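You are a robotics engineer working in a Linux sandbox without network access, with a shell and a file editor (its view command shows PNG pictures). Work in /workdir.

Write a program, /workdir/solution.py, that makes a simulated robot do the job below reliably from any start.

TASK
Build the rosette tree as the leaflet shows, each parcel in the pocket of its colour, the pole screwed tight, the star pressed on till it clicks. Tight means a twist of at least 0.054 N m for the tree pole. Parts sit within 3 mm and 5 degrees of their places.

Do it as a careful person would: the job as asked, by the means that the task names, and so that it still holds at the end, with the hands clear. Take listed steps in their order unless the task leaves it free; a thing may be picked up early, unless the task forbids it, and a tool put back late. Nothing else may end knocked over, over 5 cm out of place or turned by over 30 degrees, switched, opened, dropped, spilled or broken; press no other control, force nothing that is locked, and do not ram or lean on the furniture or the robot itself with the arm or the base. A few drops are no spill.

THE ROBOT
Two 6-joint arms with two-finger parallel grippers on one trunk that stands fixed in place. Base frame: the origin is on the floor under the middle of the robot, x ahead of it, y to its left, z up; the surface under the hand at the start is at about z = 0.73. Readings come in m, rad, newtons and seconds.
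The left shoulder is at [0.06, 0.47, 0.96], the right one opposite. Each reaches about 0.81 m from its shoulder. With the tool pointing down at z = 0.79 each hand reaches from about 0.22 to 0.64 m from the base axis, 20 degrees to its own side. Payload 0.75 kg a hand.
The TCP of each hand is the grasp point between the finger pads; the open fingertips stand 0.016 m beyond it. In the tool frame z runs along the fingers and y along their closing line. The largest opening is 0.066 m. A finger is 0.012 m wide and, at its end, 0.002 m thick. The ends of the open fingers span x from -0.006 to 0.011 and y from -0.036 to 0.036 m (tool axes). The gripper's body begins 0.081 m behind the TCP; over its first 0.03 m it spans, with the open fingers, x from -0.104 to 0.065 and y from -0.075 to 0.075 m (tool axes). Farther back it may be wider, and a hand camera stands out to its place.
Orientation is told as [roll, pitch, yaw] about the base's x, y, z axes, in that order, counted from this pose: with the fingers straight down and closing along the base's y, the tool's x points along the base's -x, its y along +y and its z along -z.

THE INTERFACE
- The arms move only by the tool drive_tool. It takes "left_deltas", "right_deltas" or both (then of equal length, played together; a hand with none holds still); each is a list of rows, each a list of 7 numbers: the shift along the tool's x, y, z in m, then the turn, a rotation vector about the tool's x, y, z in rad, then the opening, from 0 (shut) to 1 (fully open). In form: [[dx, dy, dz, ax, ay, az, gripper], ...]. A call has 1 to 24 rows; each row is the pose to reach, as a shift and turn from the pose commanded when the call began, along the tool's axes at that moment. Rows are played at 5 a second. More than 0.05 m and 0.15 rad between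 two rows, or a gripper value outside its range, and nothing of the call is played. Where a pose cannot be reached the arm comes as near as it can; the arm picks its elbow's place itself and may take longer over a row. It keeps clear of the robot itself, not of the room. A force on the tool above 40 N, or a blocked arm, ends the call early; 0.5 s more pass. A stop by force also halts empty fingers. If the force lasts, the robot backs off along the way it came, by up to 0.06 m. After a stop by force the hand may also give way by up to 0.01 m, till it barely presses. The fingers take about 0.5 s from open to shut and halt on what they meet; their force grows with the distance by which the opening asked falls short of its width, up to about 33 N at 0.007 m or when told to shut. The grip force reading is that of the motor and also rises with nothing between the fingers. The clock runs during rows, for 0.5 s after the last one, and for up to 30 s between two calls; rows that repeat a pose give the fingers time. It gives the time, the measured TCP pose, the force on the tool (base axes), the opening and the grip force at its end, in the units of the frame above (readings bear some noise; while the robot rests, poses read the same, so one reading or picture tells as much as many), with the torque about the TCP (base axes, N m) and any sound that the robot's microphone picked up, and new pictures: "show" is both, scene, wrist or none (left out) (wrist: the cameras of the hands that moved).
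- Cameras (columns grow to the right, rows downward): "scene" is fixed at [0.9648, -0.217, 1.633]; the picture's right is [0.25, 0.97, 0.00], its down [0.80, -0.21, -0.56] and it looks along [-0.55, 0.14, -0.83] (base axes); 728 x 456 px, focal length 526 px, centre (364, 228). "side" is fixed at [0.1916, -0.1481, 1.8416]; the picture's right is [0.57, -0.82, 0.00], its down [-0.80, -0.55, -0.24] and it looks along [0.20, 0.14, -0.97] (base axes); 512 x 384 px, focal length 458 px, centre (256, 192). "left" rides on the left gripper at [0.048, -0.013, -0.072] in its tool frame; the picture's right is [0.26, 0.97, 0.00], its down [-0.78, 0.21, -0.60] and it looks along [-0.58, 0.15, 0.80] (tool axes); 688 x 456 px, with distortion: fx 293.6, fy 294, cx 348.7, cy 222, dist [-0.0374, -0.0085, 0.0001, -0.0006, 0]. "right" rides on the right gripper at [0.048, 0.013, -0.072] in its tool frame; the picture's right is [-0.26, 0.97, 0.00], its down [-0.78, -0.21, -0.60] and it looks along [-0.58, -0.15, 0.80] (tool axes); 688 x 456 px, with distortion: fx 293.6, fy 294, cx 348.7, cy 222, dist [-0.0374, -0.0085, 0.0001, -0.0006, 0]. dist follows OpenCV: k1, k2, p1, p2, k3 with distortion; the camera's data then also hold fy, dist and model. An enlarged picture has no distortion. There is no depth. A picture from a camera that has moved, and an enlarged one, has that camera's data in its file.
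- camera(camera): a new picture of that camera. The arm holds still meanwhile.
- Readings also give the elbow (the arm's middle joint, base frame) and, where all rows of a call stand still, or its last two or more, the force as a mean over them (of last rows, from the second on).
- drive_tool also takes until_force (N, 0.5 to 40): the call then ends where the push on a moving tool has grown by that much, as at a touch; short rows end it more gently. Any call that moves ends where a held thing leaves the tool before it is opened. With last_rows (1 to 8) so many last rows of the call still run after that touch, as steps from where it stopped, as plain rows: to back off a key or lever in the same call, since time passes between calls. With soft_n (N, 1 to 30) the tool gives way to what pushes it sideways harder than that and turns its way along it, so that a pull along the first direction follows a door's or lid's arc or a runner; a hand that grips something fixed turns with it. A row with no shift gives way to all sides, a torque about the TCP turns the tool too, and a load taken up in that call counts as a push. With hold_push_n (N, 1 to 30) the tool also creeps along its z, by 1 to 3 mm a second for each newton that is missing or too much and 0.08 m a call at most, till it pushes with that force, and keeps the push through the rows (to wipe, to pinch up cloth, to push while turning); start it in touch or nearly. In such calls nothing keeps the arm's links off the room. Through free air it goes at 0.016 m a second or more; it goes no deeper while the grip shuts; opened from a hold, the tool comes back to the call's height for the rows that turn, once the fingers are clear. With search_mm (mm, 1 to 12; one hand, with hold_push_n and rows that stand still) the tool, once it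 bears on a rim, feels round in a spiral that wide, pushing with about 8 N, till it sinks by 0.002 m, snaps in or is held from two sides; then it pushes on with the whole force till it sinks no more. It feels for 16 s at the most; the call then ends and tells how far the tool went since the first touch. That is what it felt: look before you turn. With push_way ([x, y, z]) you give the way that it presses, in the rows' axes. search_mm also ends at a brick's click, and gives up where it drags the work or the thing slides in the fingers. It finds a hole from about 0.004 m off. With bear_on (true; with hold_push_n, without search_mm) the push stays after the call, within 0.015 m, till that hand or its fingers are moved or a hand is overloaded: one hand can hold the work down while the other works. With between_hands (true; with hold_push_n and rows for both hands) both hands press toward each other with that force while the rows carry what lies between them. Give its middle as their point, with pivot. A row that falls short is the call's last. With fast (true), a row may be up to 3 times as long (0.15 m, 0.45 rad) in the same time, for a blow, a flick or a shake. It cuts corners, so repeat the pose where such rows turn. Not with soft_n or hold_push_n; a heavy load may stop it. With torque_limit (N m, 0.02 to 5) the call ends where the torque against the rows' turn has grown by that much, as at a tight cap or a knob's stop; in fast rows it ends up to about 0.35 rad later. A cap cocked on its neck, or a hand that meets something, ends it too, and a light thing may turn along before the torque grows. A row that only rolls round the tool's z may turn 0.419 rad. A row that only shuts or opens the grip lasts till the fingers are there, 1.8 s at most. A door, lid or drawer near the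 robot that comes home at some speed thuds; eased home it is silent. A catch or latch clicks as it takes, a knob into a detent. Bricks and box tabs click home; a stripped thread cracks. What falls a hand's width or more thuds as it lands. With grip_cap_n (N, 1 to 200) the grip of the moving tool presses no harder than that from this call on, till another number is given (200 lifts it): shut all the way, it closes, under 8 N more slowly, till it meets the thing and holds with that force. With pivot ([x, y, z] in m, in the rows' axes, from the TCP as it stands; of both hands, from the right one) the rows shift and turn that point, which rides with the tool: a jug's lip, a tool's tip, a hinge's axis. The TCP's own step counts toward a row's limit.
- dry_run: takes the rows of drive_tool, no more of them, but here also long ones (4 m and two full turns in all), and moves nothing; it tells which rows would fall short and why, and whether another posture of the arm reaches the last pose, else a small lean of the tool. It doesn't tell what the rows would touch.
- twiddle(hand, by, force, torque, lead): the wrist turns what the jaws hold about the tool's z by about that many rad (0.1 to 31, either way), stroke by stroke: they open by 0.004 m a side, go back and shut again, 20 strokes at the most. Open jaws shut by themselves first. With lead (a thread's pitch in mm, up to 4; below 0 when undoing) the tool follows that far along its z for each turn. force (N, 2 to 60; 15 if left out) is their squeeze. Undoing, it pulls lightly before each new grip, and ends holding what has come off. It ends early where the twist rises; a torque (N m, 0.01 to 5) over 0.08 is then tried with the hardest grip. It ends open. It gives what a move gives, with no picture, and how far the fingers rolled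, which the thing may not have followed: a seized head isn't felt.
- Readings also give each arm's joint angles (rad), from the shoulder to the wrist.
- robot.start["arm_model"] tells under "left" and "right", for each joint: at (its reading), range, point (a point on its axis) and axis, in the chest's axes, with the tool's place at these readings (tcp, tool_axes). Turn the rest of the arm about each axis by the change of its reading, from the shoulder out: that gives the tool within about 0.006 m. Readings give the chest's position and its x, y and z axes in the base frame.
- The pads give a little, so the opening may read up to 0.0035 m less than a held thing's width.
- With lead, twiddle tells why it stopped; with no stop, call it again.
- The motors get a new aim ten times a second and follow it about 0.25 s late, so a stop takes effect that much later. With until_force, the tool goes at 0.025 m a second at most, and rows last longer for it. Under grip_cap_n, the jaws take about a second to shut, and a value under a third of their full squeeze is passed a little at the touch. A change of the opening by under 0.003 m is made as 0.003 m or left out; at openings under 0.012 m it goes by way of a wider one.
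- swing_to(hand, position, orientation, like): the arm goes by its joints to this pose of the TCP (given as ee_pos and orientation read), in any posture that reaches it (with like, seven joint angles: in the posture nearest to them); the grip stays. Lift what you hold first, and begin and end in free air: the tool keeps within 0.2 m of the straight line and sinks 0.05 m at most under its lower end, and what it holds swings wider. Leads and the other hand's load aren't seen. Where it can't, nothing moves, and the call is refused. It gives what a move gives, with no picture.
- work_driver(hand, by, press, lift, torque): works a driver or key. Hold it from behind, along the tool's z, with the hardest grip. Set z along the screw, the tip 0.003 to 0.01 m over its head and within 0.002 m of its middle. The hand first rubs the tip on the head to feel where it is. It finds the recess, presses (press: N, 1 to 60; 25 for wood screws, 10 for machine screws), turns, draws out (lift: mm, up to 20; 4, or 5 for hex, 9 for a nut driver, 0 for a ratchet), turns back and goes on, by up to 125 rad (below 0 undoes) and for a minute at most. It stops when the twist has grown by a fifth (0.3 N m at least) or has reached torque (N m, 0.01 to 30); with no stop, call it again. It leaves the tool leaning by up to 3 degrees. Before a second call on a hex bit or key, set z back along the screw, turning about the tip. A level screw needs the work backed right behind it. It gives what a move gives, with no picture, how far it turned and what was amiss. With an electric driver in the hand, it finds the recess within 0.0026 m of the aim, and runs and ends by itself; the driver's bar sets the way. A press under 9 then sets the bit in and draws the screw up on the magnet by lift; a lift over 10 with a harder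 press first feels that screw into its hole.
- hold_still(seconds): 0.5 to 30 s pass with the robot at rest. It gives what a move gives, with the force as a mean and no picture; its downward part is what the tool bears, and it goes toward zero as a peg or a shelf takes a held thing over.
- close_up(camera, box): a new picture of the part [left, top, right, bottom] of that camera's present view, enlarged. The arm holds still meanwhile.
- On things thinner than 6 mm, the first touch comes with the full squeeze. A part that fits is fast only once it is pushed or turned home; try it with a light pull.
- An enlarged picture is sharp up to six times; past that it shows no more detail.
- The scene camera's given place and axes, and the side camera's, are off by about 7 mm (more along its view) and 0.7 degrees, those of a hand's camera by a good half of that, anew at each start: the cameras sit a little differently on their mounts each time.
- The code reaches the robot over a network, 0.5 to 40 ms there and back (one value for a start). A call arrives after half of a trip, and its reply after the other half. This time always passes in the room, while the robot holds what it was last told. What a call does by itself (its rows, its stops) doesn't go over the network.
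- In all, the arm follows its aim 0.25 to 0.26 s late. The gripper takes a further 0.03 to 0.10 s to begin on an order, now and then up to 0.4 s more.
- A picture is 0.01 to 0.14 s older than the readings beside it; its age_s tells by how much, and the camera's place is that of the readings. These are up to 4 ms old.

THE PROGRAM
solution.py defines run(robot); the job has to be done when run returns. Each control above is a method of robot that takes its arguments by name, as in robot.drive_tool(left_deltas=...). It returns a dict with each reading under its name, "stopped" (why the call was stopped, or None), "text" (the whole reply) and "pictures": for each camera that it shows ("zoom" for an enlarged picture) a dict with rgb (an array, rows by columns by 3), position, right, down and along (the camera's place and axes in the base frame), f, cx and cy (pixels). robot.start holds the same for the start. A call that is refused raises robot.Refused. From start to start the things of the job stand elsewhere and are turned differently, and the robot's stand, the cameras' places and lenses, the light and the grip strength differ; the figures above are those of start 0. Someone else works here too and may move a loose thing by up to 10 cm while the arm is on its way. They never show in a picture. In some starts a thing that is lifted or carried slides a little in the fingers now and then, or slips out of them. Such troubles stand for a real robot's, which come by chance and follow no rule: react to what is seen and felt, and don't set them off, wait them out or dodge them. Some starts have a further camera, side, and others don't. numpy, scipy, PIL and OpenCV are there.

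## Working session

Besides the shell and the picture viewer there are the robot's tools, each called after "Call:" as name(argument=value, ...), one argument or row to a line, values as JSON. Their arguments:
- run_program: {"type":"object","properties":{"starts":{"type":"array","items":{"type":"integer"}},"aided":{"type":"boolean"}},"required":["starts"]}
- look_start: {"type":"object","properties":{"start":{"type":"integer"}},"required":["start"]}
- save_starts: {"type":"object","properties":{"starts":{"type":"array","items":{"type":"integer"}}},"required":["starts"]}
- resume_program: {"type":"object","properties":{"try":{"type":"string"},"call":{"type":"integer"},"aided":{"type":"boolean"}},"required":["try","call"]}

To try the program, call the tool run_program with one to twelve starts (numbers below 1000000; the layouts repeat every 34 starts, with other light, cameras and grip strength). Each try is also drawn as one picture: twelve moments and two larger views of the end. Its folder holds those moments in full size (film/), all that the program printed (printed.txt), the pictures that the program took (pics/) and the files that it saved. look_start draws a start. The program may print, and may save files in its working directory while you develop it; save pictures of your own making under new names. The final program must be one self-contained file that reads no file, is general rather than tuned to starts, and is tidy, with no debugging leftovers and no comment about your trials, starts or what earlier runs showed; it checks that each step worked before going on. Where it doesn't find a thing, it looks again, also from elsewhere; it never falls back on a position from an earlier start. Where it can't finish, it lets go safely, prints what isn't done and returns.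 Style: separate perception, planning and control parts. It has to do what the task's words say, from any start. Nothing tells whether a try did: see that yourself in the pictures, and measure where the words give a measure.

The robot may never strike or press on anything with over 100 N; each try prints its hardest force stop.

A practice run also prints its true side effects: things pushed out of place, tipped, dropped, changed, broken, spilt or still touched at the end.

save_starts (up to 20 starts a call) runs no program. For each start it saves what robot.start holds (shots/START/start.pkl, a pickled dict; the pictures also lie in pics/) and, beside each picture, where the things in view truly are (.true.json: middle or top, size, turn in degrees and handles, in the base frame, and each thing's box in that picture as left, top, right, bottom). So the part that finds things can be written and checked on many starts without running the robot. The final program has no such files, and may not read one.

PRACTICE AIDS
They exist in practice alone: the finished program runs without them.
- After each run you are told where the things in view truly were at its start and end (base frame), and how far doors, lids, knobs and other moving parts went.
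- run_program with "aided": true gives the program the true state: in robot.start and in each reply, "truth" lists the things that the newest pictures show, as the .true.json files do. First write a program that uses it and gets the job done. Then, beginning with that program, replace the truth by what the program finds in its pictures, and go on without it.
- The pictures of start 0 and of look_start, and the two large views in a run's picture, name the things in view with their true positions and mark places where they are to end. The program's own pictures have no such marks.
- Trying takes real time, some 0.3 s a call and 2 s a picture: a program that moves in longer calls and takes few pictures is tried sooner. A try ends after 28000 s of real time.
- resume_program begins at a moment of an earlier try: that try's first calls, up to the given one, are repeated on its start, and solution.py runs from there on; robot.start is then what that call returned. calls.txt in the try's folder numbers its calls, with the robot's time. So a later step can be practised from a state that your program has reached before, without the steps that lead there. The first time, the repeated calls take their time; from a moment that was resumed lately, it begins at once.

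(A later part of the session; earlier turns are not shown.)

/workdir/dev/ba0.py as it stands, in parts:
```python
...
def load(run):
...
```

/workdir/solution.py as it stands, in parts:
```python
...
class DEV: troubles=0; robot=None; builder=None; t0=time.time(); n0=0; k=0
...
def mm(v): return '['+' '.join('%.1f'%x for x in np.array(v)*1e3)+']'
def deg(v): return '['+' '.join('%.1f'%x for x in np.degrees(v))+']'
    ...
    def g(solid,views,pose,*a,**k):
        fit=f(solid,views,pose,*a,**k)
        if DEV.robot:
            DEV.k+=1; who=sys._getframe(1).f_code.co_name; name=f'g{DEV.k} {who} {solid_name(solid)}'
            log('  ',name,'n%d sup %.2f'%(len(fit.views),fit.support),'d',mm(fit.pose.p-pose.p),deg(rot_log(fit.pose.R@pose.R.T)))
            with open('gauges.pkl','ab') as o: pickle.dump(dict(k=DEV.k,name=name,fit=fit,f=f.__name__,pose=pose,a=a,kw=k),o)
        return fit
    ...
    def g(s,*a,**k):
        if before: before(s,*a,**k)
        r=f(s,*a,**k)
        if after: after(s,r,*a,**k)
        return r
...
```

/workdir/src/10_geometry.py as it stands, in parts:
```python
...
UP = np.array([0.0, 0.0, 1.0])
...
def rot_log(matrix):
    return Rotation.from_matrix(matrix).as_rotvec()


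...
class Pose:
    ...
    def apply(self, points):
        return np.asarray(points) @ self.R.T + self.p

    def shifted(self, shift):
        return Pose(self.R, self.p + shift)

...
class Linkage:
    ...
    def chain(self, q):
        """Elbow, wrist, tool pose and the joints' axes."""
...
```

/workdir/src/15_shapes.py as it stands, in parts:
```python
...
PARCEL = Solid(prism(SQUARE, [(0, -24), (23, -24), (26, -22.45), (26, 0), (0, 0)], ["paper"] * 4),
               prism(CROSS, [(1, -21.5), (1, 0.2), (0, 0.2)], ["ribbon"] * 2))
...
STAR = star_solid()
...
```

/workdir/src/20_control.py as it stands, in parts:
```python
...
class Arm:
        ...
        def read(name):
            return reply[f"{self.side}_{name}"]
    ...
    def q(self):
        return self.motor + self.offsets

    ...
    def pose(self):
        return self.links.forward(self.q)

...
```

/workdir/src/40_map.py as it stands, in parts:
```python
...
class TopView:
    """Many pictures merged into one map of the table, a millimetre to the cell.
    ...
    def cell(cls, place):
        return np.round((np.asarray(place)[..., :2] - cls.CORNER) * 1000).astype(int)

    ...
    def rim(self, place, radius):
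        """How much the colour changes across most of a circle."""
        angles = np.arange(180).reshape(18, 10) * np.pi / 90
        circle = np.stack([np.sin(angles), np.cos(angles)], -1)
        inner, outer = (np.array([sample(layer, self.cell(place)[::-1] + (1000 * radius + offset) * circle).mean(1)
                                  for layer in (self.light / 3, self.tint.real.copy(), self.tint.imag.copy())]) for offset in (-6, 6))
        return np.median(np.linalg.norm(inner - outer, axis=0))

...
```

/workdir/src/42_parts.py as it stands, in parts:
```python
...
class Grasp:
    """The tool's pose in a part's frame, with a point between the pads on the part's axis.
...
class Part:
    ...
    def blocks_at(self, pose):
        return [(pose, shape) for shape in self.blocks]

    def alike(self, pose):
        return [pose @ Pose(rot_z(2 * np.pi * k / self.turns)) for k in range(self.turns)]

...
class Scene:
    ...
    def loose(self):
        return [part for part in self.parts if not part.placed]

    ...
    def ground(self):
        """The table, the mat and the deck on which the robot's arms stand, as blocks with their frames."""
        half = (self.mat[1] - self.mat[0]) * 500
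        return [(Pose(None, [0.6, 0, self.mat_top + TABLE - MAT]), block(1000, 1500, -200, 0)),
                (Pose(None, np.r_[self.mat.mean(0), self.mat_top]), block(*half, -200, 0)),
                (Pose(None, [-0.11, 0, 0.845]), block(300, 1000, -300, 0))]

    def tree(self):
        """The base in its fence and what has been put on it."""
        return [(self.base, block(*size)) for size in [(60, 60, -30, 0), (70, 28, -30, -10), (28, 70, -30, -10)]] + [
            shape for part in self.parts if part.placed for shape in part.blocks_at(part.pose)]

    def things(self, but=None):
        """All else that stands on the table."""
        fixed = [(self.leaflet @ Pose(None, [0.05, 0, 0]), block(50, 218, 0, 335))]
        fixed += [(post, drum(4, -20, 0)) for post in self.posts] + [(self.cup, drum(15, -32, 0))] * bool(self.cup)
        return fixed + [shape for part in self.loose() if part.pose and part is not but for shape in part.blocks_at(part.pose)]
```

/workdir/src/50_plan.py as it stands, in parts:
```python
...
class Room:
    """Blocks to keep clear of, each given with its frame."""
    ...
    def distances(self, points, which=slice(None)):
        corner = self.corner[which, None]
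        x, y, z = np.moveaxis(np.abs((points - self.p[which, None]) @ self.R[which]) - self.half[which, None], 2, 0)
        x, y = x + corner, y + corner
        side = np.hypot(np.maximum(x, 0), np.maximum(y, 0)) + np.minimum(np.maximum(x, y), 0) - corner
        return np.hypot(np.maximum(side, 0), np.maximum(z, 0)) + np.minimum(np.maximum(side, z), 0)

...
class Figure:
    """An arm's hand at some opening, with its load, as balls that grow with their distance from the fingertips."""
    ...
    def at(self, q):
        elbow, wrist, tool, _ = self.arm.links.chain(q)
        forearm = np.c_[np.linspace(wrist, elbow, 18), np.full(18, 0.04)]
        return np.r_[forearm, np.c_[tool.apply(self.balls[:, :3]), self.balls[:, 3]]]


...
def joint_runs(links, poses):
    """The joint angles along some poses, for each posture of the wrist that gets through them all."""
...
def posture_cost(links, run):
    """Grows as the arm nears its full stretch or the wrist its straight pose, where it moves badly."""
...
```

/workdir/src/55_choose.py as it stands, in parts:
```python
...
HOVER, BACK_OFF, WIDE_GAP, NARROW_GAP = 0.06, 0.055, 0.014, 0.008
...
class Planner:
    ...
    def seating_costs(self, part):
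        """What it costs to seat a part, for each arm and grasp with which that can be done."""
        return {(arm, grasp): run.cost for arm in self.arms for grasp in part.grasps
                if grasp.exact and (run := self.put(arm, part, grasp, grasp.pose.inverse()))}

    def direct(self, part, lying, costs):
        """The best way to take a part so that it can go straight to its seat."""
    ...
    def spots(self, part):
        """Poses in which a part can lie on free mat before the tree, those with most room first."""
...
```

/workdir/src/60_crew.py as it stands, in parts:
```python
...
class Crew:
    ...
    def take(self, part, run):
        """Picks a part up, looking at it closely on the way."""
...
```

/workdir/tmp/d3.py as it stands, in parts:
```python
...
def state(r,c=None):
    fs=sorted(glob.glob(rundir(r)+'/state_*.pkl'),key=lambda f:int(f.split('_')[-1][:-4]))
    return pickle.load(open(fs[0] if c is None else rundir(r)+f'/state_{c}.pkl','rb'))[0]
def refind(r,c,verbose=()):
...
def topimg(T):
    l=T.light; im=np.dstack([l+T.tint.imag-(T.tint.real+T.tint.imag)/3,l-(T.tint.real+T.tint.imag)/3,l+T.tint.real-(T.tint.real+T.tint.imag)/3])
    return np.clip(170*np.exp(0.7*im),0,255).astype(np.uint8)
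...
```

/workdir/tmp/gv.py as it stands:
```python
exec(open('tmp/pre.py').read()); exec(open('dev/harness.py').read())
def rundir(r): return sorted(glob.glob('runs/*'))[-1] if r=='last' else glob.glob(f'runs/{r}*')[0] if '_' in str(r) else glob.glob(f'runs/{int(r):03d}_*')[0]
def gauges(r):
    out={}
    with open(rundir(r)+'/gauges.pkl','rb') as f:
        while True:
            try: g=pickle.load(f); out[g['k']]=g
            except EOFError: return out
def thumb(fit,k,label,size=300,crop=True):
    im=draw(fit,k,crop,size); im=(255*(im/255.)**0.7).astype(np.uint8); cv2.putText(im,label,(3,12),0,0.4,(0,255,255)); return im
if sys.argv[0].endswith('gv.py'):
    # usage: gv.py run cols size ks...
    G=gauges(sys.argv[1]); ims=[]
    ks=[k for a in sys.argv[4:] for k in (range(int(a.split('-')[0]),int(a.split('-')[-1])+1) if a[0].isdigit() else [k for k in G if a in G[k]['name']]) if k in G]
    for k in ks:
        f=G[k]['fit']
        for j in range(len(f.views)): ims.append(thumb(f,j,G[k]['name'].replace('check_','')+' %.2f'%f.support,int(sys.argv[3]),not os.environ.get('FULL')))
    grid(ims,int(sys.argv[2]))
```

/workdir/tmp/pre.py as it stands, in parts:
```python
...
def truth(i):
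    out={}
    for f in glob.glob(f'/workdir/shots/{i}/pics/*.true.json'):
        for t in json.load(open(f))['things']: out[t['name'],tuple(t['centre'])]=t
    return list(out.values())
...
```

```bash
cd /workdir && cat > tmp/q2.py <<'E'
exec(open('tmp/d3.py').read())
b=state('041_start11',1428); S=b.scene; P=b.planner; star=S.parts[-1]
costs=P.seating_costs(star); print({(a.side,g.lean):round(c,1) for (a,g),c in costs.items()})
print('pole',mm(S.pole.pose.p),S.pole.pose.R[:,2],'cup',mm(S.cup.p),'posts',[mm(p.p) for p in S.posts])
takes=[(a.side,g.lean,g.exact,round(t.cost,1)) for a in P.arms for g in star.grasps if (t:=P.take(a,star,g,star.pose))]; print(takes)
print(len(list(P.spots(star))),[ (mm(s.p),bool(P.direct(star,s,costs))) for s in list(P.spots(star))[:12]])
print('lowest',mm([star.pose.apply(STAR.quads.reshape(-1,3))[:,2].min(),S.mat_top]))
b=state('041_start8',513); S=b.scene; P=b.planner; p=S.loose()[0]
print('s8 lowest',mm([p.pose.apply(PARCEL.quads.reshape(-1,3))[:,2].min(),S.mat_top]),deg(rot_log(p.pose.R)))
E
python3 tmp/q2.py; python3 - <<'E'
import cv2,glob
a=cv2.imread('/workdir/shots/8/pics/000_side.png'); b=cv2.imread('/workdir/shots/8/pics/000_scene.png')
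import numpy as np
cv2.imwrite('/workdir/tmp/a.png',np.hstack([cv2.resize(a,(608,456)),b]))
E
```

```text
{('left', 1.4): np.float64(0.2), ('left', 1.57): np.float64(0.2), ('left', 1.15): np.float64(0.6), ('left', -1.4): np.float64(0.2), ('left', -1.57): np.float64(0.2), ('left', -1.15): np.float64(0.5), ('right', 1.4): np.float64(0.2), ('right', 1.57): np.float64(0.2), ('right', 1.15): np.float64(0.2), ('right', -1.4): np.float64(0.2), ('right', -1.57): np.float64(0.2), ('right', -1.15): np.float64(0.2)}
pole [518.4 -8.8 991.4] [-0.0107  0.0118  0.9999] cup [605.5 -111.1 772.5] posts ['[369.6 -169.6 749.6]']
[]
246 [('[335.6 -305.5 753.2]', True), ('[339.5 -312.4 753.2]', True), ('[347.5 -312.4 753.2]', True), ('[351.4 -305.5 753.2]', True), ('[347.5 -298.6 753.2]', True), ('[339.5 -298.6 753.2]', True), ('[335.6 -260.5 753.2]', True), ('[339.5 -267.4 753.2]', True), ('[347.5 -267.4 753.2]', True), ('[351.4 -260.5 753.2]', True), ('[347.5 -253.6 753.2]', True), ('[339.5 -253.6 753.2]', True)]
lowest [737.9 741.3]
s8 lowest [735.9 737.1] [-0.0 -0.0 37.1]
```

View /workdir/tmp/a.png

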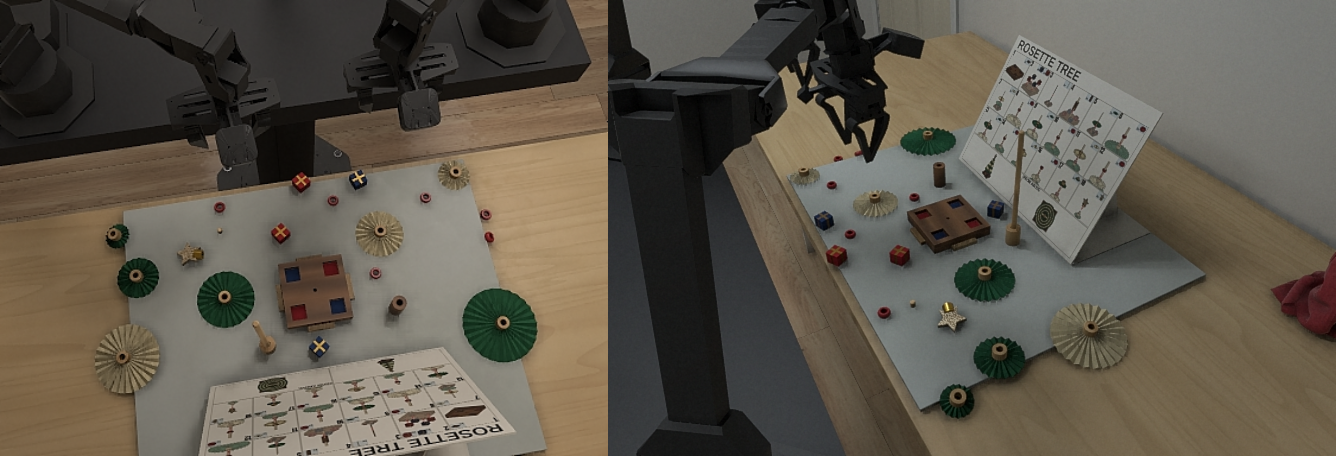

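```bash
cd /workdir && cat > tmp/why.py <<'E'
exec(open('tmp/d3.py').read())
def why(b,part,grasps=None,gap=NARROW_GAP):
    S=b.scene; out=collections.Counter()
    names=['table','mat','deck']+['own']*len(part.blocks); an=['base','fx','fy']+[p.name for p in S.parts if p.placed for _ in p.blocks]+['leaflet']+['post']*len(S.posts)+['cup']+[p.name for p in S.loose() if p.pose and p is not part for _ in p.blocks]
    near=Room(S.ground()+part.blocks_at(part.pose)); apart=Room(S.tree()+S.things(part))
    for a in b.arms.values():
        for g in grasps or part.grasps:
            F=Figure(a,g.width+gap)
            for pose in part.alike(part.pose):
                t=pose@g.pose; poses=[t.shifted(UP*HOVER*s) for s in (1,.35,0)]
                for j in joint_runs(a.links,poses):
                    c=posture_cost(a.links,j); st=np.linalg.norm(np.array([a.links.chain(q)[1] for q in j])-a.links.shoulder,axis=1).max()
                    B=np.concatenate([F.at(q) for q in j]); dn=(near.distances(B[:,:3])-B[:,3]).min(1); da=(apart.distances(B[:,:3])-B[:,3]).min(1)
                    yield (a.side,g.lean,g.exact,round(np.degrees(np.arctan2(t.R[1,1],t.R[0,1])-np.pi/2)),round(c,1),round(st,3),names[dn.argmin()],round(dn.min()*1e3,1),an[da.argmin()],round(da.min()*1e3,1))
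if sys.argv[0].endswith('why.py'):
    b=state('041_start8',513); 
    for r in sorted(why(b,b.scene.loose()[0]),key=lambda r:-r[-1])[:14]: print(*r)
    b=state('041_start11',1428)
    for r in sorted(why(b,b.scene.loose()[0]),key=lambda r:-r[-3])[:10]: print(*r)
E
python3 tmp/why.py
```

```text
right 1.57 True -80 0.2 0.385 mat -3.5 post 10.0
right -1.57 True -260 0.0 0.391 mat -3.5 post 12.3
right 1.4 True -80 0.5 0.365 mat -4.0 post 8.0
right 1.4 True -80 0.8 0.365 mat -4.0 post 8.0
right 1.4 False 65 0.0 0.41 mat -4.1 post 6.2
right -1.4 True -260 0.4 0.37 mat -4.1 post 10.6
right -1.4 True -260 0.8 0.37 mat -4.1 post 10.6
right -1.4 False -115 0.4 0.403 mat -4.1 post 7.8
right -1.57 True -260 0.0 0.388 mat -4.1 post 8.7
right 1.57 True -80 0.2 0.382 mat -4.2 post 7.1
```

```bash
cd /workdir && cat > tmp/q3.py <<'E'
exec(open('tmp/why.py').read())
b=state('041_start8',513); a=b.arms['right']; L=a.links; print(L.shoulder,L.upper,L.forearm,L.hand,L.limits.round(2).tolist())
p=b.scene.loose()[0]
G=[Grasp(0,26,lean,(4,10),-d,skew=s) for lean in (1.1,1.25,1.4) for d in (6,2) for s in (0,.2,-.2)]
for r in sorted(why(b,p,G),key=lambda r:-min(r[-1],r[-3]+3))[:14]: print(*r)
for i in range(20):
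    s=pickle.load(open(f'shots/{i}/start.pkl','rb')); print(i,s['chest position'],[(t['name'][:10],np.round(t['centre'][:2],2).tolist()) for t in truth(i) if min(np.hypot(t['centre'][0]-0.06,t['centre'][1]-y) for y in(.47,-.47))>0.64 and any(k in t['name'] for k in ('parcel','bead','rosette','star','trunk','pole'))])
E
python3 tmp/q3.py
```

```text
[ 0.06 -0.47  0.96] [0.0595 0.     0.3   ] 0.29994987914650006 0.1997200290406548 [[-3.05, 3.05], [-1.82, 1.22], [0.03, 3.11], [-3.05, 3.05], [-1.83, 2.2], [-3.05, 3.05]]
0 [-0.0001, 0.0001, 0.9599] [('tree trunk', [0.62, 0.11])]
1 [0.0003, 0.0, 0.96] [('red toy pa', [0.56, -0.07]), ('tree trunk', [0.58, 0.02])]
2 [0.0, 0.0001, 0.9601] [('blue toy p', [0.61, -0.05])]
3 [0.0001, -0.0001, 0.96] []
4 [-0.0001, -0.0, 0.9601] [('tree trunk', [0.63, 0.12])]
5 [-0.0001, 0.0002, 0.9601] [('red toy pa', [0.57, -0.05]), ('tree trunk', [0.57, 0.0])]
6 [0.0001, -0.0001, 0.9598] [('tree trunk', [0.62, -0.06]), ('red spacer', [0.62, -0.11])]
7 [0.0001, 0.0001, 0.9601] [('tree trunk', [0.62, -0.15]), ('giant gree', [0.6, 0.13])]
8 [-0.0, -0.0, 0.9599] [('blue toy p', [0.62, -0.02])]
9 [-0.0, 0.0002, 0.96] []
10 [-0.0, 0.0001, 0.9602] []
11 [-0.0001, -0.0, 0.9601] []
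12 [0.0001, -0.0001, 0.9599] [('tree trunk', [0.61, 0.05])]
13 [-0.0002, 0.0001, 0.96] [('tree trunk', [0.59, 0.08])]
14 [0.0, -0.0, 0.9599] []
15 [-0.0, 0.0, 0.9599] [('tree trunk', [0.6, 0.08])]
16 [0.0001, 0.0, 0.96] [('tree trunk', [0.56, 0.04])]
17 [-0.0001, 0.0002, 0.96] [('tree trunk', [0.6, 0.06]), ('red spacer', [0.62, -0.1])]
18 [-0.0, -0.0001, 0.9598] [('tree trunk', [0.62, 0.15]), ('giant gree', [0.72, 0.35])]
19 [0.0002, 0.0001, 0.9602] []
```

```bash
cd /workdir && python3 tmp/d3.py 041_start8@94; cat > tmp/q4.py <<'E'
exec(open('tmp/d3.py').read())
for r in ('041_start3','041_start4','041_start8','041_start11','040_start1','040_start5','040_start6'):
    b=state(r); print(r,*[a.offsets.round(3) for a in b.arms.values()],mm(b.scene.base.p))
S,F=refind('041_start8',94); p=S.parts[-2]; xy=np.array([0.349,-0.367]); print([(q.size,round(float(F.low.rim(xy,q.radius)),2),round(float(F.lowest.rim(xy,q.radius)),2)) for q in S.parts if q.kind=='rosette'])
c=TopView.cell(xy); cv2.imwrite('tmp/a.png',np.hstack([cv2.resize(topimg(T)[c[0]-70:c[0]+70,c[1]-70:c[1]+70],None,fx=3,fy=3) for T in (F.lowest,F.low)]))
E
python3 tmp/q4.py
```

```text
041_start8@94 missing ['tiny green rosette']
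   blupa:0.80 blupa:0.33@[557.7 26.9 780.8] blupa:0.28@[473.5 -56.9 772.6] blupa:0.40@[314.7 112.4 751.1] blupa:0.84 redpa:0.88 redpa:0.29@[496.5 27.6 770.8] redpa:0.32@[557.8 -44.6 780.7] redpa:0.85 giaro:0.82 hugro:0.53 larro:0.77 medro:0.57 smaro:0.69 litro:0.63 golst:0.66 brotr:0.82 redbe:0.69 redbe:0.76 redbe:0.65 redbe:0.66 redbe:0.58 redbe:0.64 woopo:0.61
  peaks tiny green rosette [('[348.0 -366.0]', 0.62), ('[343.0 -355.0]', 0.24), ('[366.0 -341.0]', 0.14), ('[316.0 -366.0]', 0.13)] 0.65
041_start3 [ 0.01  -0.003  0.009 -0.028 -0.006 -0.05 ] [-0.009 -0.     0.008  0.035 -0.016 -0.019] [521.2 -8.0 758.9]
041_start4 [ 0.006  0.007 -0.004 -0.031 -0.011 -0.016] [-0.017  0.006  0.006  0.03  -0.    -0.019] [470.9 -160.7 756.1]
041_start8 [-0.009  0.005  0.002  0.03  -0.006 -0.025] [ 0.025  0.008 -0.003 -0.064 -0.013 -0.084] [522.1 -9.2 758.6]
041_start11 [ 0.003 -0.008  0.007 -0.009  0.003  0.011] [-0.027 -0.006  0.001  0.07   0.034 -0.087] [520.2 -10.0 762.5]
040_start1 [ 0.015 -0.003  0.009 -0.012  0.032 -0.021] [ 0.016  0.004 -0.009 -0.015 -0.002  0.049] [470.7 -107.0 761.4]
040_start5 [-0.023  0.002 -0.     0.016 -0.038 -0.019] [-0.006  0.009 -0.006 -0.023  0.04   0.044] [470.4 -64.8 760.1]
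040_start6 [-0.001  0.005 -0.004  0.025 -0.008  0.005] [ 0.013  0.004  0.005 -0.015 -0.046 -0.001] [527.0 -155.8 759.2]
[('giant', 0.03, 0.03), ('huge', 0.01, 0.01), ('large', 0.01, 0.01), ('medium', 0.01, 0.01), ('small', 0.02, 0.02), ('little', 0.13, 0.1), ('tiny', 0.78, 0.75)]
```

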